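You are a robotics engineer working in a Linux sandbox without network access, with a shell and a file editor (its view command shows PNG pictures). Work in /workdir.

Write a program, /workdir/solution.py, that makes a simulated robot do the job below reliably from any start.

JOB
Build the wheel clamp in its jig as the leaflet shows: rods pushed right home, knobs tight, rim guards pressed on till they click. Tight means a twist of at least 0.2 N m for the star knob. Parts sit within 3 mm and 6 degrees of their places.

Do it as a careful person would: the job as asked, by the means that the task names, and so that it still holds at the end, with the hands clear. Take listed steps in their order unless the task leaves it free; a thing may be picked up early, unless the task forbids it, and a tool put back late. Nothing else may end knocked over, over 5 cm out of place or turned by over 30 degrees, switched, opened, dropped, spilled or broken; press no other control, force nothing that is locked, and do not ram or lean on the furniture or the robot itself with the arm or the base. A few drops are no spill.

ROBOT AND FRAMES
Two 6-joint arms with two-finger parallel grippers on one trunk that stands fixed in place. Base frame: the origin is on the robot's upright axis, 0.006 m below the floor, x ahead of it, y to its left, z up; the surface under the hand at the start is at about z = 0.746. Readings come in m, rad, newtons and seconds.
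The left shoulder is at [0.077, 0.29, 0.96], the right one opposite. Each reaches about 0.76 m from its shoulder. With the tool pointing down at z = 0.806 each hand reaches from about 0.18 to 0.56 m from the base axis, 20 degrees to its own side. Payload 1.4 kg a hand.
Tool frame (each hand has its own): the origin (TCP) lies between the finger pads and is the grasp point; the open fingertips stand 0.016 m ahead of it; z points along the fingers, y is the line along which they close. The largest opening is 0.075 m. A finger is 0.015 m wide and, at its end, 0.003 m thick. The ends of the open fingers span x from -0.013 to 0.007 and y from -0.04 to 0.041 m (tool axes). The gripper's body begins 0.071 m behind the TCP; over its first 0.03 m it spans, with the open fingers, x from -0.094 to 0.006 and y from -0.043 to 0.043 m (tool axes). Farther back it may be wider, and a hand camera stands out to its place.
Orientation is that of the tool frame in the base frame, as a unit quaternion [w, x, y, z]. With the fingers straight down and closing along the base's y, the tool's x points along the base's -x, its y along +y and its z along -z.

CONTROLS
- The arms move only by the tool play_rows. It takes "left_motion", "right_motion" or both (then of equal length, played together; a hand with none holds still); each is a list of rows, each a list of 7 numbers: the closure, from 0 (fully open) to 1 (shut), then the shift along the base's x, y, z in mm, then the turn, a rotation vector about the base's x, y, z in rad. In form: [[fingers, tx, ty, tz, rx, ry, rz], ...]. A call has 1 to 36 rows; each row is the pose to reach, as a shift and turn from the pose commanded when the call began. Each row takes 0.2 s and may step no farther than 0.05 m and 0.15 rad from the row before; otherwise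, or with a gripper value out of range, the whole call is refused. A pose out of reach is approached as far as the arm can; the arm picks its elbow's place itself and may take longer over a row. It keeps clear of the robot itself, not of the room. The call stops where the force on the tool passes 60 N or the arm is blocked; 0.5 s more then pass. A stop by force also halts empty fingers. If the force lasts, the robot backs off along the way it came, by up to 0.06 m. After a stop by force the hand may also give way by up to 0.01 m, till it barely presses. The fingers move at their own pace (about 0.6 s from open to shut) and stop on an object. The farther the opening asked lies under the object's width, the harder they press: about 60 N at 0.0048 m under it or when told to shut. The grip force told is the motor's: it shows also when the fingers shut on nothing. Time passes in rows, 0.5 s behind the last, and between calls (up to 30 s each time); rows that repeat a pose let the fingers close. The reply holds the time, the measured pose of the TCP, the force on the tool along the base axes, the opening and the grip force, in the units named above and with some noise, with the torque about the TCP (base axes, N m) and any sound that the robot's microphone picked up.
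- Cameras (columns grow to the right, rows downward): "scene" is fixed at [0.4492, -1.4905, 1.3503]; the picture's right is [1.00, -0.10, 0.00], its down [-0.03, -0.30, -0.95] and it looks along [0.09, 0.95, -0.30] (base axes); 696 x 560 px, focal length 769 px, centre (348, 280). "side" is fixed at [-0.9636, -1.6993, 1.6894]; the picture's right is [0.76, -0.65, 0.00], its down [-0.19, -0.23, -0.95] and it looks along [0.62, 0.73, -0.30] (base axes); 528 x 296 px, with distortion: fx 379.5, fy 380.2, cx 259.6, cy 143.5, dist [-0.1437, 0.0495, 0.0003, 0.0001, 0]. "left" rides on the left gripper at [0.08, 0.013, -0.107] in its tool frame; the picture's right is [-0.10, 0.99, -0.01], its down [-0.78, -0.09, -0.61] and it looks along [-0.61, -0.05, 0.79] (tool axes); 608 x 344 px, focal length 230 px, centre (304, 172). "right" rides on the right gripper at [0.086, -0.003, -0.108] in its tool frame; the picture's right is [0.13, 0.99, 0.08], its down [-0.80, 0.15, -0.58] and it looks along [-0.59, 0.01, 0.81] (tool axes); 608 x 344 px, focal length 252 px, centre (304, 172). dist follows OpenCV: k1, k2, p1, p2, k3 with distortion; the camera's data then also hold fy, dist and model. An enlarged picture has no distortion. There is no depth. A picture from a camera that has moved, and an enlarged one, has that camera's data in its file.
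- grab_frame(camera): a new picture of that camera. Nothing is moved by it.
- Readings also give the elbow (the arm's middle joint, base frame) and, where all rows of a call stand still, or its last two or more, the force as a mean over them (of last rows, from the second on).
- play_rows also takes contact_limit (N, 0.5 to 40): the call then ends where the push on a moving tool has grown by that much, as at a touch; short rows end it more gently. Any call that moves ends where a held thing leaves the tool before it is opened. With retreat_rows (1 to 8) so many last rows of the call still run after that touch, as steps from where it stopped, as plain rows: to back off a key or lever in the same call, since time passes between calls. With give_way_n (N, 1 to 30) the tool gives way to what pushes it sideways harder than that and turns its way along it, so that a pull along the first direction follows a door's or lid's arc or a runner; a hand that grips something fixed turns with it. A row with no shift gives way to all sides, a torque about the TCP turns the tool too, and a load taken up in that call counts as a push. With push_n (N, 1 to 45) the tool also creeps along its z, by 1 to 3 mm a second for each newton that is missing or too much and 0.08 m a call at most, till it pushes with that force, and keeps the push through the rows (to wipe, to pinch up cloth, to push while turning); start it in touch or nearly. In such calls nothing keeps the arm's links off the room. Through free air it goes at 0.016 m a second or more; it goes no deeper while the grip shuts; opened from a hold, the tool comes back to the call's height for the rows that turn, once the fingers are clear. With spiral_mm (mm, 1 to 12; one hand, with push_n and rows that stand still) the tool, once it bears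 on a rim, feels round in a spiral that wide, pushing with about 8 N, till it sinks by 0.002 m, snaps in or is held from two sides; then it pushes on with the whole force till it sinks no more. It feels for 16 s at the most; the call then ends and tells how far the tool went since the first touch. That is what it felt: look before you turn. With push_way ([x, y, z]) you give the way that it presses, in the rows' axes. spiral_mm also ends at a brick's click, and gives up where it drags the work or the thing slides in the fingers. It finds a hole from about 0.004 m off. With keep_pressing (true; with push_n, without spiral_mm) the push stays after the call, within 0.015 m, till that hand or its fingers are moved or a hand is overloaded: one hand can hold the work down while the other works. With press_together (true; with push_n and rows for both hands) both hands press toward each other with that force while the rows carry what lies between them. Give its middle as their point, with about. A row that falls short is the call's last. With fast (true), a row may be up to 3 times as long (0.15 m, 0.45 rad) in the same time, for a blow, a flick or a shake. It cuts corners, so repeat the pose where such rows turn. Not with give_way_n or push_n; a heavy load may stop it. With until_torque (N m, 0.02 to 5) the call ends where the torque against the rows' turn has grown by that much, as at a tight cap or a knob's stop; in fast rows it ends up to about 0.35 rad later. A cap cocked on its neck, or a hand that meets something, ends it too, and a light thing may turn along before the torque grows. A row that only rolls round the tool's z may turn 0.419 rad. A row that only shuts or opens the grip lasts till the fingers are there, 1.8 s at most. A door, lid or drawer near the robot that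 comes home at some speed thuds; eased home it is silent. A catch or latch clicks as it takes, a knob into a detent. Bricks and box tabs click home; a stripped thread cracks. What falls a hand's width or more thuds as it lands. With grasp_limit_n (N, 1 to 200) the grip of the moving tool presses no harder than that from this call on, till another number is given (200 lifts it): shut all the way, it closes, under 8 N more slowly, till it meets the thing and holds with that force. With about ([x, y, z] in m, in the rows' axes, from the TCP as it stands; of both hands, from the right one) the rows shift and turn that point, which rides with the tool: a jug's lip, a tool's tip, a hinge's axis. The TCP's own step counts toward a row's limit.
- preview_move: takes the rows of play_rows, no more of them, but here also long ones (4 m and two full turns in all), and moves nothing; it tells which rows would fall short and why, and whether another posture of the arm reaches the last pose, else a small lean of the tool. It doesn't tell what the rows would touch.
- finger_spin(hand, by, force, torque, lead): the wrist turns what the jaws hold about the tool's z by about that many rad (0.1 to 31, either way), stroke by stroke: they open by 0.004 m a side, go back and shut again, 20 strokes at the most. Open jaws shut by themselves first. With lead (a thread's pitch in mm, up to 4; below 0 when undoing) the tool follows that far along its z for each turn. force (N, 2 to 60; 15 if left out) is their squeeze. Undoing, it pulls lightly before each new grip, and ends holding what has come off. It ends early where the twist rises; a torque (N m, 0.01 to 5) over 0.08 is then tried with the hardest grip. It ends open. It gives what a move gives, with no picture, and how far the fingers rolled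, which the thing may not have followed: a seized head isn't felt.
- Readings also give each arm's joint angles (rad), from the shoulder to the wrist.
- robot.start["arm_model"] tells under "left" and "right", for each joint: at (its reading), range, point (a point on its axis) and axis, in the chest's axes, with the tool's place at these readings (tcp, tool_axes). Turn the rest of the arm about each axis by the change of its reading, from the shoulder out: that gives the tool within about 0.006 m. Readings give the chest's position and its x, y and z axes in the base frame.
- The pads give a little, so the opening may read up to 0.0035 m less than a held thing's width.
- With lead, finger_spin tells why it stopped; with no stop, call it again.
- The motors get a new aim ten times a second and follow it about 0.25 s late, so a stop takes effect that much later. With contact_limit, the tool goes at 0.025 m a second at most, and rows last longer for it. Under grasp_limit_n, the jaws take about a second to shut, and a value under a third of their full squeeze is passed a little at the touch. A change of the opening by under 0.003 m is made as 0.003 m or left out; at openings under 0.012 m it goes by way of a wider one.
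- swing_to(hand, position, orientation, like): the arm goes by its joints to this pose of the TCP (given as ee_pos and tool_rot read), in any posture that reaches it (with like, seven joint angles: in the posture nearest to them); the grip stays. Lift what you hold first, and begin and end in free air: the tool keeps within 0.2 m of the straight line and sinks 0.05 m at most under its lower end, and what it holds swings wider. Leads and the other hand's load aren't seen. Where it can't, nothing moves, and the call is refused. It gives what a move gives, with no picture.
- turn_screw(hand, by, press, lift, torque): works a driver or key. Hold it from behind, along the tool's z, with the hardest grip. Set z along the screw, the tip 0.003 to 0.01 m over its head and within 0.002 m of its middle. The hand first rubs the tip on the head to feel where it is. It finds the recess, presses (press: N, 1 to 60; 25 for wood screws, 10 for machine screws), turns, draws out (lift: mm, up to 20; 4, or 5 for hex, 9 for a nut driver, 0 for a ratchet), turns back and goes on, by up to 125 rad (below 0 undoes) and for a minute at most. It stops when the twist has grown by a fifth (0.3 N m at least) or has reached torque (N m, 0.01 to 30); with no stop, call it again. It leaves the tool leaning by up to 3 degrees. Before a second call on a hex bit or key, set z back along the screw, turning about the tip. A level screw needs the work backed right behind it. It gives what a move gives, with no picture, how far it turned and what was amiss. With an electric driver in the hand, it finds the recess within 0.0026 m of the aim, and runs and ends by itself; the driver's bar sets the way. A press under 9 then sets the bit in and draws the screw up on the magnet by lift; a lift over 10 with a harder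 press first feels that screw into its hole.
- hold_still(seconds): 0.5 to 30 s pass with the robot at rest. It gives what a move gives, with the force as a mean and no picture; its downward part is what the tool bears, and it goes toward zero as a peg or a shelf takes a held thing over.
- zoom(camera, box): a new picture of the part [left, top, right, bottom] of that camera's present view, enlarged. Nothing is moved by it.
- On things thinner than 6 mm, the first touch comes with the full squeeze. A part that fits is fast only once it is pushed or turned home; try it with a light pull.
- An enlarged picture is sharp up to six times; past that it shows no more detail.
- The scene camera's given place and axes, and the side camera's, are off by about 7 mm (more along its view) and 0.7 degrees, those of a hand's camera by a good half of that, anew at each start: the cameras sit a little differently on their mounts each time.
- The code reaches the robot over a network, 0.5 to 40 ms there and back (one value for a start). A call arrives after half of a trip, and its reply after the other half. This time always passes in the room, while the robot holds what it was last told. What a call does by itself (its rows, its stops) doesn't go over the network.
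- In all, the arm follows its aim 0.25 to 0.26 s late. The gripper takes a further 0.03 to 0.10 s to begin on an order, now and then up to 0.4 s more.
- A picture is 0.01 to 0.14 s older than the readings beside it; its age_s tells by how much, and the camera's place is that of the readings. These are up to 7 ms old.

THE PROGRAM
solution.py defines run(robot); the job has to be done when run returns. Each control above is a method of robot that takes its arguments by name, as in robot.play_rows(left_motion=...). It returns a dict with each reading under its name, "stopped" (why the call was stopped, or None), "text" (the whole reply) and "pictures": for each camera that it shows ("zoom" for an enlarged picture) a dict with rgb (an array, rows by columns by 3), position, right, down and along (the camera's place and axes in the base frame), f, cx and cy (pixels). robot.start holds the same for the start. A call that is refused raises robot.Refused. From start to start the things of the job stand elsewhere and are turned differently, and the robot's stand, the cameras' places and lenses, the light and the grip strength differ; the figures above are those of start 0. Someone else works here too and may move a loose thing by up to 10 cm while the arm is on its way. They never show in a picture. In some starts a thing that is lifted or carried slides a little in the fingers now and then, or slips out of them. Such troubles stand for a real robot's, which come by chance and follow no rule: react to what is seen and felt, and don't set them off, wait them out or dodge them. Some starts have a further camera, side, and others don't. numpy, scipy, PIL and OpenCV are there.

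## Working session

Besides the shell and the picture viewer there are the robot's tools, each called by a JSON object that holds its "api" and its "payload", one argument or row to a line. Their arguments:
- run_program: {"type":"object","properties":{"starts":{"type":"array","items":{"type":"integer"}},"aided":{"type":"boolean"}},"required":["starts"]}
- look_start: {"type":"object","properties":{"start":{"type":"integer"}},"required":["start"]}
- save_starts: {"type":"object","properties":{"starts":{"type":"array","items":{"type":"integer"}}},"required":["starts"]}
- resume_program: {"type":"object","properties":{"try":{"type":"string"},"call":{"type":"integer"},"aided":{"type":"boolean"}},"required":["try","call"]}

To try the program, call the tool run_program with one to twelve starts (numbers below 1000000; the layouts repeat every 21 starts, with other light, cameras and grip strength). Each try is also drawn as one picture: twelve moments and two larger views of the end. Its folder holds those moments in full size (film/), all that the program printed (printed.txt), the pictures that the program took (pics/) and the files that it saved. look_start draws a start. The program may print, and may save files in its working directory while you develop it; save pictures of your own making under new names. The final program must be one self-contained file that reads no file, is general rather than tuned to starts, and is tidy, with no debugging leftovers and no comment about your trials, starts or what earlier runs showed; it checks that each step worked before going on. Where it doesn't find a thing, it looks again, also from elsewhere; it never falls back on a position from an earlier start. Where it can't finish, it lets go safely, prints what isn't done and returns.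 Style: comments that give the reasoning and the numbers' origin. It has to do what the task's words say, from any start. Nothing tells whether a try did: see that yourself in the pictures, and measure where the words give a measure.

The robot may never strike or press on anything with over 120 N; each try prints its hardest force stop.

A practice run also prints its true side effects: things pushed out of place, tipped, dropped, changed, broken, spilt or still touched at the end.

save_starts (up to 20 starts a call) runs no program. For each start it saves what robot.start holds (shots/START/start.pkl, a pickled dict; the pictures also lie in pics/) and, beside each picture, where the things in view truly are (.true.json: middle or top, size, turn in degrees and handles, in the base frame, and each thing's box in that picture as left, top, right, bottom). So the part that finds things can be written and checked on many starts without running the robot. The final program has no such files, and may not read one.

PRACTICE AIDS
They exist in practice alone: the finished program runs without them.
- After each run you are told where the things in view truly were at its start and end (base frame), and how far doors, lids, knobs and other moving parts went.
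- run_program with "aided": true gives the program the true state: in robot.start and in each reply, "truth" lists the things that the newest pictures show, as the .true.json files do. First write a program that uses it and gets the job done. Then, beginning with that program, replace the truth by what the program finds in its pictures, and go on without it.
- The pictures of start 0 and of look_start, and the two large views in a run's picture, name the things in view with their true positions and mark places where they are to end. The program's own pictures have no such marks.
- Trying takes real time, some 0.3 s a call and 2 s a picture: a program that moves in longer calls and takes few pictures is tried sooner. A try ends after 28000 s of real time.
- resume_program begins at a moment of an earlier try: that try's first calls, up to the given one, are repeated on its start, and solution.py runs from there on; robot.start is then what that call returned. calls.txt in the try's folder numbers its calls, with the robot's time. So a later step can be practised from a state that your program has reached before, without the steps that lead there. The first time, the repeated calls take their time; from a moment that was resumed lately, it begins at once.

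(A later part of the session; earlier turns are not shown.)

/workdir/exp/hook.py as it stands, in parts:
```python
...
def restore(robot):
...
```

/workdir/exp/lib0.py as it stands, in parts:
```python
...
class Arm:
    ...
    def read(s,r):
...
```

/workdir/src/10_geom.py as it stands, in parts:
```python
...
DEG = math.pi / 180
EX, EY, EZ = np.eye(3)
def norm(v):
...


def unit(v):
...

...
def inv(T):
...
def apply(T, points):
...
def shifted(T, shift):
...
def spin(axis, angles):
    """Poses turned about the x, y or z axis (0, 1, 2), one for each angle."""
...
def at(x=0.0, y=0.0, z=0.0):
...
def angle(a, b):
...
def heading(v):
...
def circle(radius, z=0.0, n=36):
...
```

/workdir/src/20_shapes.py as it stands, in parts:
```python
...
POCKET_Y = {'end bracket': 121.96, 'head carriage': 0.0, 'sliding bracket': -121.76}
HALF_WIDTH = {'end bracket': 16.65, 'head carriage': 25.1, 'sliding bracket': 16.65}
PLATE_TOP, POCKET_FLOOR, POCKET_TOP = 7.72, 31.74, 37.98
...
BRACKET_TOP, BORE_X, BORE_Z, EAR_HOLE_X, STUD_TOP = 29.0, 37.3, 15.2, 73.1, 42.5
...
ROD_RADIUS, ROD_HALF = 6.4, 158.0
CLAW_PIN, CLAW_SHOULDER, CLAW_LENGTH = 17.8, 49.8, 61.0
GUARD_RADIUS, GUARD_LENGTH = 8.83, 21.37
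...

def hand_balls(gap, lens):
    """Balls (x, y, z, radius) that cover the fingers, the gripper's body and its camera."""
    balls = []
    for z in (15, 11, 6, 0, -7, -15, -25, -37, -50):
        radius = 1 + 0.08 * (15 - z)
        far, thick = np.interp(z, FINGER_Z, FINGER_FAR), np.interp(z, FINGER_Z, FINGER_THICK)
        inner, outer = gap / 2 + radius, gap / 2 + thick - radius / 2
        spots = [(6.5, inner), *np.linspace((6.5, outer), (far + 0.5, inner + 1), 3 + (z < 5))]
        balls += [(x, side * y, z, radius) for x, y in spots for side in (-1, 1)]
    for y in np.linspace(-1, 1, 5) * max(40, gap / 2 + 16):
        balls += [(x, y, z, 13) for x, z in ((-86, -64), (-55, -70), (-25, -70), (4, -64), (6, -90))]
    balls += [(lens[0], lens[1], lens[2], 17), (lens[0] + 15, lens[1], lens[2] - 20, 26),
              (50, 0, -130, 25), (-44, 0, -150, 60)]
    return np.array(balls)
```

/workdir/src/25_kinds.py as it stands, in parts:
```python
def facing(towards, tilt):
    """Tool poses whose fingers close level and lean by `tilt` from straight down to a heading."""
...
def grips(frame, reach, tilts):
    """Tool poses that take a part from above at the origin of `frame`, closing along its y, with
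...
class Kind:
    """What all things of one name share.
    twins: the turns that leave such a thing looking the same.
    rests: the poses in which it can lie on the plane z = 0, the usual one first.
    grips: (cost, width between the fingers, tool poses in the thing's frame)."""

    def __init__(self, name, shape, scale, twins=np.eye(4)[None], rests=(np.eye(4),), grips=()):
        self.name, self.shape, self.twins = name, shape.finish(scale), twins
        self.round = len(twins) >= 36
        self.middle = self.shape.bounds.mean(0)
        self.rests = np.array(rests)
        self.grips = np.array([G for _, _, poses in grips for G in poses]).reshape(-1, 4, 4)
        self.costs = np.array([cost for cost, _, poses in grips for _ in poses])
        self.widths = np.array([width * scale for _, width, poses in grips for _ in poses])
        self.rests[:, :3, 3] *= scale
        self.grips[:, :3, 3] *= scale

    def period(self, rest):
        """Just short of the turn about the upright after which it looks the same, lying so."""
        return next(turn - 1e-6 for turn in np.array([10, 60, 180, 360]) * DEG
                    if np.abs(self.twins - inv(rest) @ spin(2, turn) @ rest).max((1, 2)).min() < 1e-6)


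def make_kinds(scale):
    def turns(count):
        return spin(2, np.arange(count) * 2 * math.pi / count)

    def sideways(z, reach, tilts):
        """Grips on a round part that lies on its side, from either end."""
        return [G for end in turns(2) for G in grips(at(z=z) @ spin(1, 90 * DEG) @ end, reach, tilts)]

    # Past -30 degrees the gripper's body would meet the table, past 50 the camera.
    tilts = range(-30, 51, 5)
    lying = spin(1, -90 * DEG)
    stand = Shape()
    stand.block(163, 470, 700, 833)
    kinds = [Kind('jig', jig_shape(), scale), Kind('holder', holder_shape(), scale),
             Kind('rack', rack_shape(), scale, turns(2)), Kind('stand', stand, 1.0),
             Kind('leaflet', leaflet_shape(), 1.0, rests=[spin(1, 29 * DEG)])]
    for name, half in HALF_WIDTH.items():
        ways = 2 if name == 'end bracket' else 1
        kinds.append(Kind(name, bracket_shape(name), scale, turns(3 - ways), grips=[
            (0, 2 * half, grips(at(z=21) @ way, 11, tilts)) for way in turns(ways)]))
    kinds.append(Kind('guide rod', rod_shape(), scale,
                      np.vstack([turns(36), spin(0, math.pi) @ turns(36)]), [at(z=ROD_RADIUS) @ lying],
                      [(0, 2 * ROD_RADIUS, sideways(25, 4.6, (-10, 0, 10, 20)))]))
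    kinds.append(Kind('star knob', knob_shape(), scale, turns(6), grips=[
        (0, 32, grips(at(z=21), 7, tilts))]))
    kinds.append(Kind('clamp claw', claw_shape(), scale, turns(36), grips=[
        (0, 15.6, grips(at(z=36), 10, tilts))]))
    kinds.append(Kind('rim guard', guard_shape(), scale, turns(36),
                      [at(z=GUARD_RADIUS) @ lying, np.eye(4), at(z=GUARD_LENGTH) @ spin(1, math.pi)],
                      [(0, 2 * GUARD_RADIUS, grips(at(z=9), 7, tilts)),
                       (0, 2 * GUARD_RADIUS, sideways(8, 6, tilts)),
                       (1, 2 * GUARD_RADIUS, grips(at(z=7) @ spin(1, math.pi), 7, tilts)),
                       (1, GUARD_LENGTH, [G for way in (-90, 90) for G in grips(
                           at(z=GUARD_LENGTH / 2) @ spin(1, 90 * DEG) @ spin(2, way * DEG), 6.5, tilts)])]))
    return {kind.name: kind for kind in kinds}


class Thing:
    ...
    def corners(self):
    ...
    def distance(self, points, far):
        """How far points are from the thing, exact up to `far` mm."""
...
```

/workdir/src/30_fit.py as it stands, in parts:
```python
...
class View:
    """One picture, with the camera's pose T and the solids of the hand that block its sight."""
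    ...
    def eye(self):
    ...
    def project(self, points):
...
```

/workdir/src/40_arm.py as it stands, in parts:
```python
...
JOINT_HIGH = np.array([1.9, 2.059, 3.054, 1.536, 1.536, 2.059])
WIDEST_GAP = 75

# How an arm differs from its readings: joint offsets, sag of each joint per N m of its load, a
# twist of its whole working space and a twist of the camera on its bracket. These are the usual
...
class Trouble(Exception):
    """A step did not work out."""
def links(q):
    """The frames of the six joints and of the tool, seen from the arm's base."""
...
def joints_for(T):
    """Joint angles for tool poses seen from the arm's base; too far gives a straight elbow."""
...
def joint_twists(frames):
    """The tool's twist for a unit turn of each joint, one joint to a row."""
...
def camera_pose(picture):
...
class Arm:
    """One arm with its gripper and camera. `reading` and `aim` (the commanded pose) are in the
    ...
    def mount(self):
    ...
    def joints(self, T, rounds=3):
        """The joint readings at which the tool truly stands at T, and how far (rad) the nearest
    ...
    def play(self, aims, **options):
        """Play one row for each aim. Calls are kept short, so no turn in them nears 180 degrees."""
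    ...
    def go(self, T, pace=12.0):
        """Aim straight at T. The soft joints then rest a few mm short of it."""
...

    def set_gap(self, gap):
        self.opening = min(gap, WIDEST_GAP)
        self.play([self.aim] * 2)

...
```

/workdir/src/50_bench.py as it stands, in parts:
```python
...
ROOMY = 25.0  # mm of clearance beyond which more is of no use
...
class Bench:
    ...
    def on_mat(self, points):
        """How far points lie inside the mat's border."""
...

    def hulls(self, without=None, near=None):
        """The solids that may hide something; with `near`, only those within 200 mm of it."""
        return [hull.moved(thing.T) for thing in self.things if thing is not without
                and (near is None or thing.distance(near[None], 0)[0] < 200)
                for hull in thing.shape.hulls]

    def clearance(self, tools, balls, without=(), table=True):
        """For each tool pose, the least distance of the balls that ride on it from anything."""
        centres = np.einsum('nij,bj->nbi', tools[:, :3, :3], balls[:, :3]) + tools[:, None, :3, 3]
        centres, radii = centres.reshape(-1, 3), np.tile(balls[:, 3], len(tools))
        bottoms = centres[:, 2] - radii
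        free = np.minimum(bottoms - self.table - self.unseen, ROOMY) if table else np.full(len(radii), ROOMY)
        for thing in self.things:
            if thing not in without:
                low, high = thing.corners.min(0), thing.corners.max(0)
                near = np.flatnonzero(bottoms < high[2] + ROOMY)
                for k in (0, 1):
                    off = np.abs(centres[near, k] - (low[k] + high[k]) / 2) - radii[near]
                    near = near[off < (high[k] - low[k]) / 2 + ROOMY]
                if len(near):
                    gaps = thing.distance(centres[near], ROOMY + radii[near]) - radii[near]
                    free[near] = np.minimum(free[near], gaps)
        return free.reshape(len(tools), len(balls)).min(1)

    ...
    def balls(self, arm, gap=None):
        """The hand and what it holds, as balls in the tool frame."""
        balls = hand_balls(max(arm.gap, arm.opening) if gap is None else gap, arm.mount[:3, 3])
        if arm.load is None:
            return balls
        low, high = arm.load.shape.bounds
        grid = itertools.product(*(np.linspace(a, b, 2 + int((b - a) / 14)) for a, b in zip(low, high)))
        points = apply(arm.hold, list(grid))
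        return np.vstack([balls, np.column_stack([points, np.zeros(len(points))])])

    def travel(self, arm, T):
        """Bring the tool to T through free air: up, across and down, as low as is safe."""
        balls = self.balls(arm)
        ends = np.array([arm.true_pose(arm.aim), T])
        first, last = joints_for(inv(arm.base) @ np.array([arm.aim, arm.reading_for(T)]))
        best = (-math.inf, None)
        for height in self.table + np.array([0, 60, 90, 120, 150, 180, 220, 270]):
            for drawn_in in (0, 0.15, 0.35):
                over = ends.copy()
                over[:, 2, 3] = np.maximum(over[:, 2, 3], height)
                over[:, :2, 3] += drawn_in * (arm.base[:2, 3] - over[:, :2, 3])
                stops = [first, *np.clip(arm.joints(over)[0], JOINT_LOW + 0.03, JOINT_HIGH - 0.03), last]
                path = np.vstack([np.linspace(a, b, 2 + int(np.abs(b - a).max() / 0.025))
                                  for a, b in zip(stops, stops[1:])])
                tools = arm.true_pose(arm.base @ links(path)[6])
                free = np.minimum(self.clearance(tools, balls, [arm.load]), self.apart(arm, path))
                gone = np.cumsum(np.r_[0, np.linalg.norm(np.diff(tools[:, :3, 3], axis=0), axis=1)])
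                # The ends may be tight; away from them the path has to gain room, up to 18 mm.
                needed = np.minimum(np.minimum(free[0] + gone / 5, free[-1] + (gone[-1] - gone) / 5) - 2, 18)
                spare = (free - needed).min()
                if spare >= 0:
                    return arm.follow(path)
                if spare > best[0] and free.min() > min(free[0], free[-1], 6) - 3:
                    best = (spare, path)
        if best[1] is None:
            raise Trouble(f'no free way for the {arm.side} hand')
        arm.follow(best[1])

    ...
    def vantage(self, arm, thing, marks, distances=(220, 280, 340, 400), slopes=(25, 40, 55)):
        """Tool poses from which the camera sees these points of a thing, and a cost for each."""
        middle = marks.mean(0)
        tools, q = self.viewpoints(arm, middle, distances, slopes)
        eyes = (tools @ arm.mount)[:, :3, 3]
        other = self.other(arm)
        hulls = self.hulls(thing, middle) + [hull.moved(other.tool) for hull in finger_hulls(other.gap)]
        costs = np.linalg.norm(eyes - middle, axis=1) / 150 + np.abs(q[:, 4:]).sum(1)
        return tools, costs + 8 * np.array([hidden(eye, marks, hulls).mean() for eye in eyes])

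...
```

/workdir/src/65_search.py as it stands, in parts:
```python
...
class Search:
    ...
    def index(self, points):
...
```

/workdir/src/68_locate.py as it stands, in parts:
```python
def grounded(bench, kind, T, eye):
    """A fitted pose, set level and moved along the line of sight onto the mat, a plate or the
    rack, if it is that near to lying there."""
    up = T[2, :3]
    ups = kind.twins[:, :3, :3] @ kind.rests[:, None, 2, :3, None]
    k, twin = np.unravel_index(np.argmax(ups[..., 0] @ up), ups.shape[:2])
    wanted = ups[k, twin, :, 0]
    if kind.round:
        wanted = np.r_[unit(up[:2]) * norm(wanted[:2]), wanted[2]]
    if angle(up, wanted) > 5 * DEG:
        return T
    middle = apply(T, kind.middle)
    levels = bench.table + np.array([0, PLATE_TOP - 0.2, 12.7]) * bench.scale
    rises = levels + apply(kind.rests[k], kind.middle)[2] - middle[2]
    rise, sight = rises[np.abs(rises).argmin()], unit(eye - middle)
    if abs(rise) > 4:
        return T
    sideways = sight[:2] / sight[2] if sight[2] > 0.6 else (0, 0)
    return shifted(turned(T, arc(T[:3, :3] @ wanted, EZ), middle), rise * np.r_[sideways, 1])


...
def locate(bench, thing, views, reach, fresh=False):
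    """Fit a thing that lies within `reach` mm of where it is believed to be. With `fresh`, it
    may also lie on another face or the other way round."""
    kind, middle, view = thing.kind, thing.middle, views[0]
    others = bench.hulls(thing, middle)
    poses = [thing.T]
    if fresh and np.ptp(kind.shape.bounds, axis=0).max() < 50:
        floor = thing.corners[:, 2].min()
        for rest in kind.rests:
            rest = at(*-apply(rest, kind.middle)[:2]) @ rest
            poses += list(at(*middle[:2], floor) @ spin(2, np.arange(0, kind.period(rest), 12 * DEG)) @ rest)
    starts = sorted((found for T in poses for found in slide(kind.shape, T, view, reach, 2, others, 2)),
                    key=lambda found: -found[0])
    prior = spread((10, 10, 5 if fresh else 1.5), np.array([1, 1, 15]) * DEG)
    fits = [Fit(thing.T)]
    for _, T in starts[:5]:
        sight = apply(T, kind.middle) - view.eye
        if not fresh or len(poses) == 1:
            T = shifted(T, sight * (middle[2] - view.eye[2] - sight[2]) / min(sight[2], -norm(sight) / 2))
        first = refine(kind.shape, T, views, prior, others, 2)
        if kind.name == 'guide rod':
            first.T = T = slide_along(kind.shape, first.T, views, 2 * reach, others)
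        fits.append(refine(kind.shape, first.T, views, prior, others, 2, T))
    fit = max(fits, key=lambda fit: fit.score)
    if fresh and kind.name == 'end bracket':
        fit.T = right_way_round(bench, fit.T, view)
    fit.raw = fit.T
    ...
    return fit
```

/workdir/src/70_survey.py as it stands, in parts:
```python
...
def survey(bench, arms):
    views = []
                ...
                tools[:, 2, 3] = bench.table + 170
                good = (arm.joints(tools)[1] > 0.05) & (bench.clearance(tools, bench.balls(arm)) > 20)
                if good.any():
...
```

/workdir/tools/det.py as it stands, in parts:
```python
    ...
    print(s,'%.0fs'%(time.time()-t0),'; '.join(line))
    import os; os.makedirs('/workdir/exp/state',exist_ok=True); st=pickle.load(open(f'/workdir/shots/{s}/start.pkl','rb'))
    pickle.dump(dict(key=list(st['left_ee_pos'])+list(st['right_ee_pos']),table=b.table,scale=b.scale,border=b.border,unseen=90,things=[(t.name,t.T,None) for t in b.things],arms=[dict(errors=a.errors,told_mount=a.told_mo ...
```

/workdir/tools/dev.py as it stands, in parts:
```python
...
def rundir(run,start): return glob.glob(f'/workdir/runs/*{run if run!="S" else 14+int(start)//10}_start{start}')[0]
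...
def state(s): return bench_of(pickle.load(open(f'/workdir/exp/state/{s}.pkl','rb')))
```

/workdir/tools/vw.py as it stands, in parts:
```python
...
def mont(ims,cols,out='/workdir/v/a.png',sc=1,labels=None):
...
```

```bash
cd /workdir
python3 - <<'E'
p='src/40_arm.py'; s=open(p).read()
s=s.replace('''WIDEST_GAP = 75
''','''WIDEST_GAP = 75
STIFFNESS = np.array([335, 335, 335, 12, 12, 12])  # N m per rad of lag, by the force readings
''')
s=s.replace('''    def set_gap(self''','''    def push(self, T, force, torque=(0, 0, 0), rows=4):
        """Aim so that the tool, if it is held at T, presses with this force and torque. Just
        aiming deeper would not do: the wrist is so soft that it only pushes along the fingers."""
        q = self.joints(T)[0]
        q += joint_twists(links(q)) @ np.r_[np.divide(force, 1000), torque] / STIFFNESS
        first = joints_for(inv(self.base) @ self.aim)
        rows = max(rows, math.ceil(np.abs(q - first).sum() / 0.1))
        self.play(self.base @ links(np.linspace(first, q, rows + 1)[1:])[6])

    def set_gap(self''')
open(p,'w').write(s)

p='src/68_locate.py'; s=open(p).read()
a=s.index("    up = T[2, :3]"); b=s.index("    middle = apply(T, kind.middle)")
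s=s[:a]+'''    k = np.argmin(np.abs(kind.rests[:, 2, 2] - T[2, 2]))
    up = kind.rests[k, 2, :3]
    if abs(up[2]) < 0.9:
        twins = spin(2, [heading(T[2]) - heading(up)]) if kind.round else kind.twins
        T = max(T @ twins, key=lambda twin: twin[2, :3] @ up)
    if angle(T[2, :3], up) > 5 * DEG:
        return T
'''+s[b:].replace("T[:3, :3] @ wanted","T[:3, :3] @ up")
open(p,'w').write(s)

p='src/25_kinds.py'; s=open(p).read()
s=s.replace("grips(at(z=21) @ way, 11, tilts)","grips(at(z=21) @ way, 11, tilts[2:])").replace("(-10, 0, 10, 20)","tilts[4:15:2]")
open(p,'w').write(s)

p='src/50_bench.py'; s=open(p).read()
s=s.replace('''    def clearance(self, tools, balls, without=(), table=True):
        """For each tool pose, the least distance of the balls that ride on it from anything."""''','''    def clearance(self, tools, balls, things, table=True):
        """For each tool pose, the least distance of the balls that ride on it from the things."""''')
a=s.index("        for thing in self.things:\n            if thing not in without:"); b=s.index("        return free.reshape")
s=s[:a]+'''        for thing in things:
            low, high = thing.corners.min(0), thing.corners.max(0)
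            near = np.flatnonzero(bottoms < high[2] + ROOMY)
            for k in (0, 1):
                off = np.abs(centres[near, k] - (low[k] + high[k]) / 2) - radii[near]
                near = near[off < (high[k] - low[k]) / 2 + ROOMY]
            if len(near):
                gaps = thing.distance(centres[near], ROOMY + radii[near]) - radii[near]
                free[near] = np.minimum(free[near], gaps)
'''+s[b:]
s=s.replace('''    def hulls(self''','''    def but(self, thing):
        return [other for other in self.things if other is not thing]

    def hulls(self''')
s=s.replace('''for thing in self.things if thing is not without
                and (near is None or thing.distance(near[None], 0)[0] < 200)
''','''for thing in self.but(without)
                if near is None or thing.distance(near[None], 0)[0] < 200
''')
s=s.replace("[arm.load])","self.but(arm.load))")
a=s.index("        low, high = arm.load.shape.bounds"); b=s.index("    def travel")
s=s[:a]+'''        return np.vstack([balls, arm.load.kind.balls(arm.hold)])

'''+s[b:]
open(p,'w').write(s)
p='src/25_kinds.py'; s=open(p).read()
s=s.replace('''    def period(self''','''    def balls(self, T=np.eye(4)):
        """Points all through the box round the thing, as balls without a radius."""
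        grid = itertools.product(*(np.linspace(a, b, 2 + int((b - a) / 14)) for a, b in self.shape.bounds.T))
        return np.pad(apply(T, list(grid)), ((0, 0), (0, 1)))

    def period(self''')
open(p,'w').write(s)
p='src/70_survey.py'; s=open(p).read()
s=s.replace("bench.balls(arm)) > 20","bench.balls(arm), bench.things) > 20")
open(p,'w').write(s)
E
cat > src/80_plan.py <<'E'


# ---------------------------------------------------------------------------------------------
# Planning. A part can go from one place to another if one arm can hold it in the same grip at
# both. Where no grip serves, it is set down on the way, to be taken anew or by the other hand.
# ---------------------------------------------------------------------------------------------

HOVER = 40.0  # mm over a grip, from where the hand goes straight down
SPARE = (14.0, 7.0)  # how much wider than a part the fingers open: as a rule, and in a tight spot
IN_THE_WAY = 12.0  # the cost of having to move another part first; one move costs about 3
# How far a part may lean when it is let go and still fall onto the intended face: about half
# the angle at which it would tip over.
LEANS = {'rim guard': (0, -10, 10, -20, 20), 'star knob': (0, -10, 10)}


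class Place:
    """A pose for a part, with the shifts from it that the part passes on its way there."""

    def __init__(self, T, way=(HOVER * EZ, 0 * EZ), leans=(0,)):
        self.T, self.way, self.leans = T, way, leans


class Seat(Place):
    """A part's place in the clamp. It goes `depth` mm into or onto the part in the seat `host`."""

    def __init__(self, label, name, T, host, depth, way=None):
        super().__init__(T, way or ((depth + 15) * EZ, 0 * EZ))
        self.label, self.name, self.host, self.depth = label, name, host, depth
        self.thing, self.done = None, False


def make_seats(bench):
    """The leaflet's steps, in its order. Far holes come first: the hand leans over the near ones."""
    def on(host, x=0.0, y=0.0, z=0.0):
        return (host.T if host else bench.jig.T) @ at(*np.array([x, y, z]) * bench.scale)

    scale, along = bench.scale, bench.jig.T[:3, 1]
    end, carriage, slider = seats = [
        Seat(name, name, on(None, y=y, z=POCKET_FLOOR), None, (POCKET_TOP - POCKET_FLOOR) * scale)
        for name, y in POCKET_Y.items()]
    sides = (('far', 1), ('near', -1))
    depth = (POCKET_Y[end.name] - POCKET_Y[slider.name] + 2 * HALF_WIDTH[end.name]) * scale
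    for word, side in sides:
        # A rod is held till its middle is 12 mm past the first bore; then it lies safely.
        T = on(end, side * BORE_X, HALF_WIDTH[end.name] - ROD_HALF, BORE_Z) @ spin(0, 90 * DEG)
        seats.append(Seat(f'{word} guide rod', 'guide rod', T, slider, depth,
                          (-(depth + 15) * along, (ROD_HELD - depth) * along)))
    for host in (carriage, slider):
        seats.append(Seat(f'star knob of the {host.name}', 'star knob', on(host, z=BRACKET_TOP), host,
                          (STUD_TOP - BRACKET_TOP) * scale))
    claws = [Seat(f'{word} claw of the {host.name}', 'clamp claw',
                  on(host, x=side * EAR_HOLE_X, z=BRACKET_TOP - CLAW_PIN), host, CLAW_PIN * scale)
             for word, side in sides for host in (end, slider)]
    return seats + claws + [Seat(f'rim guard on the {claw.label}', 'rim guard', on(claw, z=CLAW_SHOULDER),
                                 claw, (CLAW_LENGTH - CLAW_SHOULDER) * scale) for claw in claws]


def short_of(values, wanted, least):
    """A cost that rises from 0 at `wanted` to 1 at `least`, and is infinite below that."""
    return np.where(values < least, np.inf, np.clip((wanted - values) / (wanted - least), 0, 1))


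def hand_costs(bench, arm, thing, tools, width, way):
    """How awkward it is for the hand to stand at each of these poses round a thing and to get
    there, and how wide it should open."""
    costs, gaps = np.full(len(tools), np.inf), np.zeros(len(tools))
    tilt = np.arccos(np.clip(-tools[:, 2, 2], -1, 1))
    k = np.flatnonzero(tilt < 66 * DEG)
    reach = np.zeros(len(k))
    for shift in way:
        reach = np.maximum(reach, 3 * short_of(arm.joints(shifted(tools[k], shift), 1)[1], 0.3, 0.04))
        k, reach = k[reach < np.inf], reach[reach < np.inf]
    fixed = [other for other in bench.but(thing) if not other.loose]
    loose = [other for other in bench.but(thing) if other.loose]
    for extra, spare in enumerate(SPARE):
        balls = hand_balls(width + spare, arm.mount[:3, 3])
        there = shifted(tools[k], way[-1])
        room = (short_of(bench.clearance(there, balls, fixed), 4, 0)
                + np.minimum(2 * short_of(bench.clearance(there, balls, loose, False), 15, 4), IN_THE_WAY)
                + 2 * short_of(bench.clearance(there, balls[balls[:, 3] > 10], bench.but(thing)), 12, -50))
        total = extra + room + reach + (tilt[k] / (45 * DEG)) ** 2
        better = total < costs[k]
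        costs[k[better]], gaps[k[better]] = total[better], width + spare
        k, reach = k[room > 1.5], reach[room > 1.5]
    return costs, gaps


def poses_at(kind, place, grips):
    """Tool poses for each grip (second axis) and each way that a part may lie or lean at a place."""
    lying = (place.T @ kind.twins)[:, None] + np.zeros_like(grips)
    middle, floor = apply(place.T, kind.middle), apply(place.T, kind.shape.corners)[:, 2].min()
    poses = []
    for lean in place.leans:
        T = lying.copy()
        if lean:
            axes = (lying @ grips)[..., :3, 1].reshape(-1, 3)
            R = Rotation.from_rotvec(axes * lean * DEG).as_matrix().reshape(*T.shape[:2], 3, 3)
            T[..., :3, :] = R @ shifted(T, -middle)[..., :3, :]
            lowest = (T[..., 2, :3] @ kind.shape.corners[::3].T).min(-1) + T[..., 2, 3]
            T[..., :3, 3] += middle * [1, 1, 0] + (floor - lowest)[..., None] * EZ
        poses.append(T @ grips)
    return np.vstack(poses), np.repeat(np.abs(place.leans) / 15, len(kind.twins))


class Grasps:
    """For each arm and each grip, the best tool pose at a place, its cost and its opening."""

    def __init__(self, bench, thing, place):
        kind = thing.kind
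        tools, leaning = poses_at(kind, place, kind.grips)
        costs, gaps = np.zeros((2, 2, *tools.shape[:2]))
        for (a, arm), width in itertools.product(enumerate(bench.arms), set(kind.widths)):
            g = kind.widths == width
            found = hand_costs(bench, arm, thing, tools[:, g].reshape(-1, 4, 4), width, place.way)
            costs[a][:, g], gaps[a][:, g] = np.reshape(found, (2, len(tools), -1))
        costs += leaning[:, None] + kind.costs
        best = costs.argmin(1)
        self.place, self.costs = place, costs.min(1)
        self.tools = tools[best, np.arange(len(kind.grips))]
        self.gaps = np.take_along_axis(gaps, best[:, None], 1)[:, 0]


class Move:
    """One carry of a thing, as the first of those that cost `cost` in all."""

    def __init__(self, bench, thing, start, end, cost):
        a, g = np.unravel_index(np.argmin(start.costs + end.costs), start.costs.shape)
        self.thing, self.arm, self.place, self.cost = thing, bench.arms[a], end.place, cost
        self.width, self.gap = thing.kind.widths[g], start.gaps[a, g]
        self.pick, self.put = start.tools[a, g], end.tools[a, g]

    def blocker(self, bench):
        """A loose thing that stands in the way of the hand or of what it carries, if any."""
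        hand = hand_balls(self.gap, self.arm.mount[:3, 3])
        load = self.thing.kind.balls(inv(self.pick) @ self.thing.T)
        path = np.array([shifted(self.put, shift) for shift in np.linspace(*self.place.way, 20)])
        for other in self.bench_loose(bench):
            if min(bench.clearance(self.pick[None], hand, [other], False)[0],
                   bench.clearance(path, np.vstack([hand, load]), [other], False).min()) < 3.9:
                return other
        return None

    def bench_loose(self, bench):
        return [other for other in bench.but(self.thing) if other.loose]


def free_places(bench, thing, rests):
    """Places on the mat, well clear of everything and of the way that the rods have to go."""
    spots = np.array(list(itertools.product(range(200, 660, 10), range(-560, 561, 10), [bench.table + 3])))
    room = np.min([bench.on_mat(spots) - 10] + [other.distance(spots, 150) for other in bench.but(thing)], 0)
    if any(other.loose and other.name == 'guide rod' for other in bench.but(thing)):
        room = np.minimum(room, np.abs(apply(inv(bench.jig.T), spots)[:, 0]) - 85)
    size = np.ptp(thing.shape.bounds, axis=0)
    far = np.sort([np.linalg.norm((spots - arm.base[:3, 3])[:, :2], axis=1) for arm in bench.arms], 0)
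    merits = np.where((room > size.min() / 2 + 14) & (far[0] < 620), np.minimum(room, 60) - far[1] / 15, -np.inf)
    places = []
    for _ in range(14):
        if merits.max() > -np.inf:
            spot = spots[merits.argmax()]
            merits[np.linalg.norm(spots - spot, axis=1) < 90] = -np.inf
            for rest in rests:
                rest = at(*-apply(rest, thing.kind.middle)[:2]) @ rest
                for T in at(*spot - 3 * EZ) @ spin(2, np.arange(0, thing.kind.period(rest), 45 * DEG)) @ rest:
                    if (bench.clearance(T[None], thing.kind.balls(), bench.but(thing), False)[0] > 8
                            and bench.on_mat(apply(T, thing.shape.corners)).min() > 5):
                        places.append(Place(T, leans=LEANS.get(thing.name, (0,))))
    return places


def carry_costs(starts, ends):
    """The cost of one carry from each of the starts to each of the ends."""
    first, last = (np.array([grasps.costs.ravel() for grasps in some]) for some in (starts, ends))
    here, there = (np.array([grasps.place.T[:3, 3] for grasps in some]) for some in (starts, ends))
    return 3 + (first[:, None] + last).min(2) + np.linalg.norm(here[:, None] - there, axis=2) / 500


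def plan(bench, things, seat=None):
    """The first move of the easiest way to get one of the things to the seat, or just aside."""
    starts = {thing: Grasps(bench, thing, Place(thing.T)) for thing in things}
    goals = {thing: Grasps(bench, thing, seat) for thing in things} if seat else {}
    moves = [Move(bench, thing, starts[thing], goal, carry_costs([starts[thing]], [goal])[0, 0])
             for thing, goal in goals.items()]
    thing, kind = min(things, key=lambda thing: starts[thing].costs.min()), things[0].kind
    for rests, enough in ((kind.rests[:1], 9), (kind.rests, 25)):
        if min((move.cost for move in moves), default=np.inf) < enough:
            break
        places = free_places(bench, thing, rests)
        if not places:
            continue
        puts = [Grasps(bench, thing, place) for place in places]
        picks = [Grasps(bench, thing, Place(place.T)) for place in places] if kind.name in LEANS else puts
        onward = np.array([pick.costs.min() for pick in picks])
        if seat:
            onward, between = carry_costs(picks, [goals[thing]])[:, 0], carry_costs(picks, puts)
            for _ in range(3):
                onward = np.minimum(onward, (between + onward).min(1))
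        totals = carry_costs([starts[thing]], puts)[0] + onward
        moves.append(Move(bench, thing, starts[thing], puts[totals.argmin()], totals.min()))
    move = min(moves, key=lambda move: move.cost, default=None)
    if move is None or move.cost == np.inf:
        raise Trouble(f'no grip serves to move a {kind.name}')
    return move
E
python3 - <<'E'
p='/workdir/src/80_plan.py'; s=open(p).read()
s=s.replace("IN_THE_WAY =","ROD_HELD = 135.0  # mm of a rod that are pushed in before it is let go: it then lies in two brackets\nIN_THE_WAY =").replace("        # A rod is held till its middle is 12 mm past the first bore; then it lies safely.\n","")
open(p,'w').write(s)
p='/workdir/src/25_kinds.py'; s=open(p).read()
s=s.replace("[at(z=GUARD_RADIUS) @ lying, np.eye(4), at(z","[np.eye(4), at(z=GUARD_RADIUS) @ lying, at(z").replace("the usual one first","first the one in which it is built in")
open(p,'w').write(s)
E
cat > tools/dry.py <<'E'
import sys; sys.path.insert(0,'/workdir/tools')
from dev import *
def desc(m): return '%s%.0f/%.0f'%(m.arm.side[0],angle(m.pick[:3,2],-EZ)/DEG,angle(m.put[:3,2],-EZ)/DEG)
for s in sys.argv[1:]:
    b=state(s); b.unseen=0; t0=time.time(); out=[]
    for seat in make_seats(b):
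        o=seat.name[-4:].strip()+':'
        try:
            for it in range(8):
                m=plan(b,[t for t in b.things if t.loose and t.name==seat.name],seat); c=m.cost
                if it==0: o+='[%.0f]'%c
                bl=m.blocker(b)
                if bl: m=plan(b,[bl]); o+='(%s %s)'%(bl.name[-4:],desc(m)); bl.T=m.place.T; continue
                o+=desc(m)+' '; m.thing.T=m.place.T
                if m.place is seat: m.thing.seat=seat; break
        except Trouble as e: o+='FAIL '
        out.append(o)
    print(s,'%.0fs'%(time.time()-t0),''.join(out),flush=True)
E
python3 tools/dry.py 0 & python3 tools/dry.py 6; wait
```

```text
6 51s cket:[4]l25/25 iage:[5]l30/30 cket:FAIL rod:[6]r12/31 rod:FAIL knob:[9]r31/30 l35/35 knob:FAIL claw:[6]l39/40 claw:FAIL claw:[7]r1/0 l15/15 claw:[6]r41/40 uard:[9]l46/45 uard:[9]r23/65 uard:[12]r17/50 l15/15 uard:FAIL 
0 67s cket:[4]l25/25 iage:[4]l19/20 cket:[6]l40/40 rod:[4]r5/14 rod:FAIL knob:[5]r41/40 knob:[7]r51/50 claw:[8]r0/0 l25/25 claw:[5]r40/40 claw:[6]r45/45 claw:[5]r41/40 uard:[6]l40/50 uard:[7]r26/65 uard:[11]r37/35 l5/5 uard:[10]r11/5 r40/50 
```

```bash
cd /workdir && cat > exp/e9.py <<'E'
@dev_run
def run(robot):
    b=restore(robot); b.unseen=0; a=b.arms[0]; a.opening=30; sc=robot.start['pictures']['scene']; S=View(np.asarray(sc['rgb']),sc['f'],sc['cx'],sc['cy'],camera_pose(sc)); R=[]
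    for W in (at(640,-500,b.table+130)@facing(-6*DEG,60*DEG),at(640,-500,b.table+130)@facing(-6*DEG,70*DEG)@spin(2,70*DEG),at(640,-500,b.table+130)@facing(-6*DEG,70*DEG)@spin(2,-25*DEG),at(640,-500,b.table+130)@facing(-6*DEG,70*DEG)@spin(2,25*DEG)):
        b.travel(a,W); a.go(W); c=S.project(apply(W,[0,0,-100]))
        z=robot.zoom(camera='scene',box=[c[0]-124,c[1]-100,c[0]+124,c[1]+100])['pictures']['zoom']
        R.append((np.asarray(z['rgb']),z['f'],z['cx'],z['cy'],camera_pose(z),a.tool,a.mount))
    pickle.dump(R,open('z.pkl','wb'))
E
python3 tools/build.py exp/hook.py exp/e9.py S; cat > /tmp/z.py <<'E'
import sys; sys.path.insert(0,'/workdir/tools')
from dev import *
ims=[]
for r in pickle.load(open(rundir('018',0)+'/z.pkl','rb')):
    v=View(*r[:5]); im=(255*(v.rgb/255)**.6).astype(np.uint8); B=hand_balls(30,r[6][:3,3]); P=apply(r[5],B[:,:3])
    for p,px,b in zip(P,v.project(P),B): cv2.circle(im,tuple(px.astype(int)),int(b[3]*v.f/norm(p-v.eye)),(255,0,255),1)
    ims.append(im); print(v.f/norm(r[5][:3,3]-v.eye),r[6][:3,3],unit(v.eye-r[5][:3,3])@r[5][:3,:3])
mont(ims,2)
E
```

```text
1813 lines
```

{"api": "run_program", "payload": {
  "starts": [0],
  "aided": true
}}

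```text
start 0: the program ran to its end; ended at 19 s after 12 calls; force stops 0; side effects: none; picture: runs/018_start0/film.png
truly, at the start (base frame, m): end bracket middle [0.624, 0.329, 0.761], turned 100.0 degrees; head carriage middle [0.361, 0.375, 0.767], turned -129.0 degrees; sliding bracket middle [0.468, 0.47, 0.767], turned 1.0 degrees; guide rod middle [0.321, 0.015, 0.752], turned -178.0 degrees; guide rod middle [0.424, 0.062, 0.752], turned -175.0 degrees; clamp claw middle [0.492, -0.306, 0.776], turned -147.0 degrees; clamp claw middle [0.569, -0.329, 0.776], turned 156.0 degrees; clamp claw middle [0.707, -0.271, 0.776], turned 81.0 degrees; clamp claw middle [0.638, -0.112, 0.776], turned 62.0 degrees; star knob middle [0.568, -0.154, 0.76], turned -154.0 degrees; star knob middle [0.721, -0.175, 0.76], turned -150.0 degrees; rim guard middle [0.479, -0.156, 0.755], turned 150.0 degrees; rim guard middle [0.325, -0.253, 0.755], turned -50.0 degrees; rim guard middle [0.422, -0.455, 0.755], turned 158.0 degrees; rim guard middle [0.407, -0.4, 0.762], turned 31.0 degrees
truly, at the end (base frame, m): end bracket middle [0.624, 0.329, 0.761], turned 100.0 degrees; head carriage middle [0.361, 0.375, 0.767], turned -129.0 degrees; sliding bracket middle [0.468, 0.47, 0.767], turned 1.0 degrees; guide rod middle [0.321, 0.015, 0.752], turned -178.0 degrees; guide rod middle [0.424, 0.062, 0.752], turned -175.0 degrees; clamp claw middle [0.492, -0.306, 0.776], turned -147.0 degrees; clamp claw middle [0.569, -0.329, 0.776], turned 156.0 degrees; clamp claw middle [0.707, -0.271, 0.776], turned 81.0 degrees; star knob middle [0.568, -0.154, 0.76], turned -154.0 degrees; star knob middle [0.721, -0.175, 0.76], turned -150.0 degrees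; rim guard middle [0.479, -0.156, 0.755], turned 150.0 degrees; rim guard middle [0.325, -0.253, 0.755], turned -50.0 degrees; rim guard middle [0.422, -0.455, 0.755], turned 158.0 degrees; rim guard middle [0.407, -0.4, 0.762], turned 31.0 degrees; chrome polish tin middle [0.969, -0.541, 0.774], turned -75.0 degrees; bead paste tin middle [0.978, -0.705, 0.781], turned -85.0 degrees
```

```bash
cd /workdir && rm v/a.png; python3 /tmp/z.py
```

```text
1.9313439520704994 [  90.47   -1.91 -109.89] [-0.34 -0.9  -0.28]
1.9318819408872994 [  90.47   -1.91 -109.89] [-0.98  0.04 -0.22]
1.9293816383898585 [  90.47   -1.91 -109.89] [ 0.04 -0.97 -0.22]
1.9332122107975658 [  90.47   -1.91 -109.89] [-0.72 -0.67 -0.22]
```

View /workdir/v/a.png

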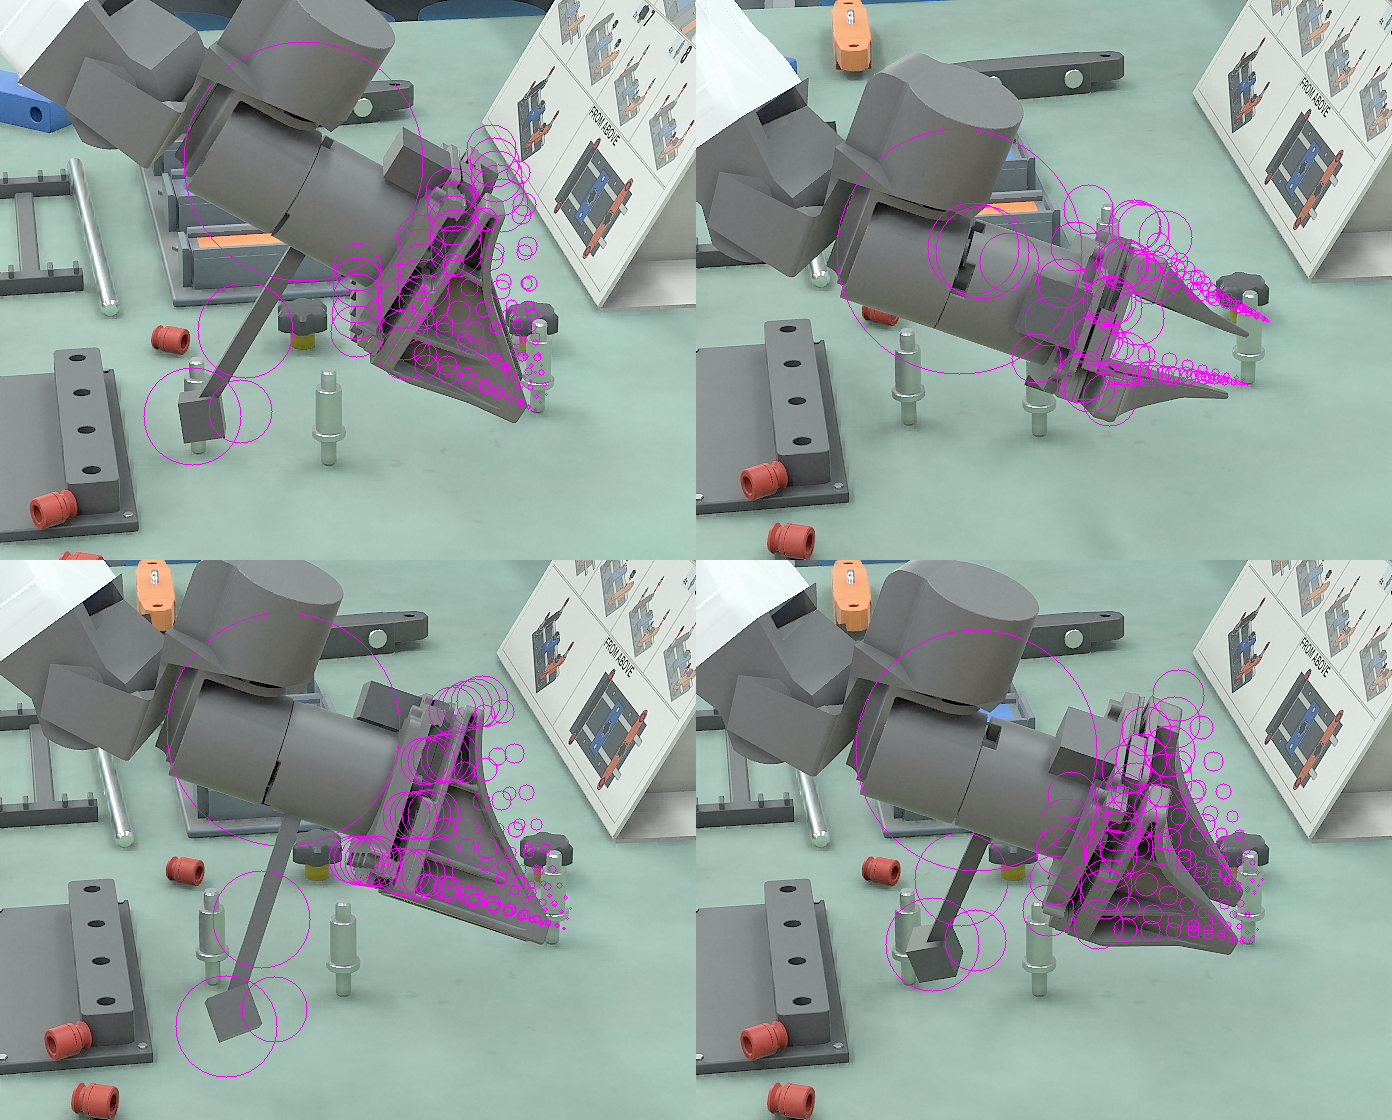

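```bash
cd /workdir && python3 - <<'E'
p='src/20_shapes.py'; s=open(p).read()
s=s.replace("def hand_balls(gap, lens):","def hand_balls(gap, mount):")
a=s.index("    balls += [(lens[0]"); b=s.index("    return np.array(balls)")
s=s[:a]+'''    # The camera is a cube of 24 mm behind its lens, on a thin bracket from the wrist.
    balls += [(*p, 6) for p in apply(mount, list(itertools.product((-8, 8), (-8, 8), (-4, -22))))]
    balls += [(*p, 10) for p in np.linspace(apply(mount, (0, 22, -20)), (5, 0, -122), 4)]
    balls += [(-44, 0, -115, 38), (-44, 0, -170, 50), (-100, 0, -170, 40)]
'''+s[b:]
open(p,'w').write(s)
import re
for p in ('src/50_bench.py','src/80_plan.py'):
    s=open(p).read(); s=s.replace("arm.mount[:3, 3])\n        there","arm.mount)\n        there").replace("else gap, arm.mount[:3, 3])","else gap, arm.mount)").replace("self.arm.mount[:3, 3]","self.arm.mount")
    s=s.replace("balls[balls[:, 3] > 10]","balls[balls[:, 2] < -55]").replace("tilt < 66 * DEG","tilt < 72 * DEG")
    open(p,'w').write(s)
p='src/25_kinds.py'; s=open(p).read()
a=s.index("    # Past -30"); b=s.index("    lying =")
s=s[:a]+"    # Past -30 degrees the gripper's body would meet the table, past 55 the camera.\n    tilts = range(-30, 56, 5)\n"+s[b:]
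s=s.replace('''            (0, 2 * half, grips(at(z=21) @ way, 11, tilts[2:])) for way in turns(ways)]))''','''            (0, 2 * half, grips(at(z=21) @ way, 11, tilts[2:])) for way in turns(ways)] + [
            (1, 2 * half, grips(way @ at(x=-20, z=23), 9, (40, 45, 50, 55))) for way in turns(ways)]))''')
s=s.replace("(0, 32, grips(at(z=21), 7, tilts))]))","""(abs(turn) / 60, 37, grips(spin(2, turn * DEG) @ at(z=21), 7, tilts[::2])
         + grips(spin(2, turn * DEG) @ at(x=-4, z=22), 5, (50, 53, 56))) for turn in (0, -15, 15, 30)]))""")
s=s.replace("(0, 15.6, grips(at(z=36), 10, tilts))]))","(0, 15.6, grips(at(z=36), 10, tilts) + grips(at(z=45), 7, (55, 58, 61, 64)))]))")
open(p,'w').write(s)
p='tools/det.py'; s=open(p).read()
s=s.replace("    import os;",'''    F=[(t,min((1000*np.array(x['centre'])-t.middle for x in TR if x['name']==t.name),key=norm)) for t in b.things if t.loose]
    off=np.median([e for t,e in F],0)
    for t,e in F:
        if norm(e)>40:
            x=max((x for x in TR if x['name']==t.name),key=lambda x:min(norm(o.middle-1000*np.array(x['centre'])) for o in b.things if o.name==t.name))
            R=spin(2,(x['yaw']+90)*DEG)@min(t.kind.rests,key=lambda r:abs(r[2,2]-math.cos(x['tilt']*DEG))); t.T=shifted(R,1000*np.array(x['centre'])-off-apply(R,t.kind.middle))
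        k=np.argmin(np.abs(t.kind.rests[:,2,2]-t.T[2,2])); r=t.kind.rests[k]; j=2 if abs(r[2,2])<.5 else 0; R=spin(2,heading(t.T[:3,j])-heading(r[:3,j]))@r
        m=t.middle-apply(R,t.kind.middle); lv=b.table+np.array([0,7.52,12.7])*b.scale; m[2]=lv[np.abs(lv-m[2]).argmin()]; t.T=shifted(R,m)
    for t in b.things:
        if t.name in ('holder','rack'): t.T=at(*t.T[:2,3],b.table)@spin(2,heading(t.T[:3,0]))
    import os;''')
open(p,'w').write(s)
E
python3 tools/det.py S 0 1 2 3 4 5 6 7 8 9 > /tmp/o1 & python3 tools/det.py S 10 11 12 13 14 15 16 17 18 19 > /tmp/o2; wait; python3 -m cProfile -s tottime tools/dry.py 0 | head -20 | cut -c1-330 & python3 tools/dry.py 6; wait
```

```text
6 96s cket:[4]l25/25 iage:[5]l30/30 cket:FAIL rod:[5]r10/31 rod:[5]r30/31 knob:[7]r56/56 knob:FAIL claw:[6]l40/40 claw:[7]r55/55 claw:[8]r61/61 claw:[4]r25/25 uard:[12]r45/25 l45/45 uard:[7]r20/70 uard:[11]r40/30 l15/15 uard:[9]r0/0 r40/50 
0 97s cket:[4]l25/25 iage:[4]l20/20 cket:[6]l40/40 rod:[4]r0/10 rod:[4]r10/10 knob:[5]r40/40 knob:[6]r50/50 claw:[8]r0/0 l25/25 claw:[5]r40/40 claw:[6]r45/45 claw:[4]r5/5 uard:[6]l45/45 uard:[7]r20/70 uard:[10]r5/5 l45/45 uard:[6]r45/45 
         8309650 function calls (8293410 primitive calls) in 97.668 seconds

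   Ordered by: internal time

   ncalls  tottime  percall  cumtime  percall filename:lineno(function)
     9082   26.741    0.003   26.741    0.003 {built-in method numpy._core._multiarray_umath.c_einsum}
   425241   24.571    0.000   24.571    0.000 {method 'reduce' of 'numpy.ufunc' objects}
     9082   15.553    0.002   85.943    0.009 50_bench.py:35(clearance)
    58236   11.263    0.000   32.665    0.001 25_kinds.py:112(outside)
   263269    3.198    0.000    3.257    0.000 10_geom.py:48(apply)
   144032    1.417    0.000    1.417    0.000 {method 'nonzero' of 'numpy.ndarray' objects}
    58578    1.397    0.000    7.365    0.000 _linalg.py:2623(norm)
     2896    1.181    0.000    2.108    0.001 40_arm.py:33(links)
     2896    1.095    0.000    6.185    0.002 40_arm.py:65(joint_errors)
     2896    0.993    0.000    1.054    0.000 _linalg.py:382(solve)
    29118    0.788    0.000   37.432    0.001 25_kinds.py:110(distance)
    20698    0.762    0.000    1.029    0.000 10_geom.py:79(spin)
      392    0.609    0.002    0.939    0.002 80_plan.py:88(poses_at)
     2896    0.589    0.000    0.893    0.000 40_arm.py:42(joints_for)
```

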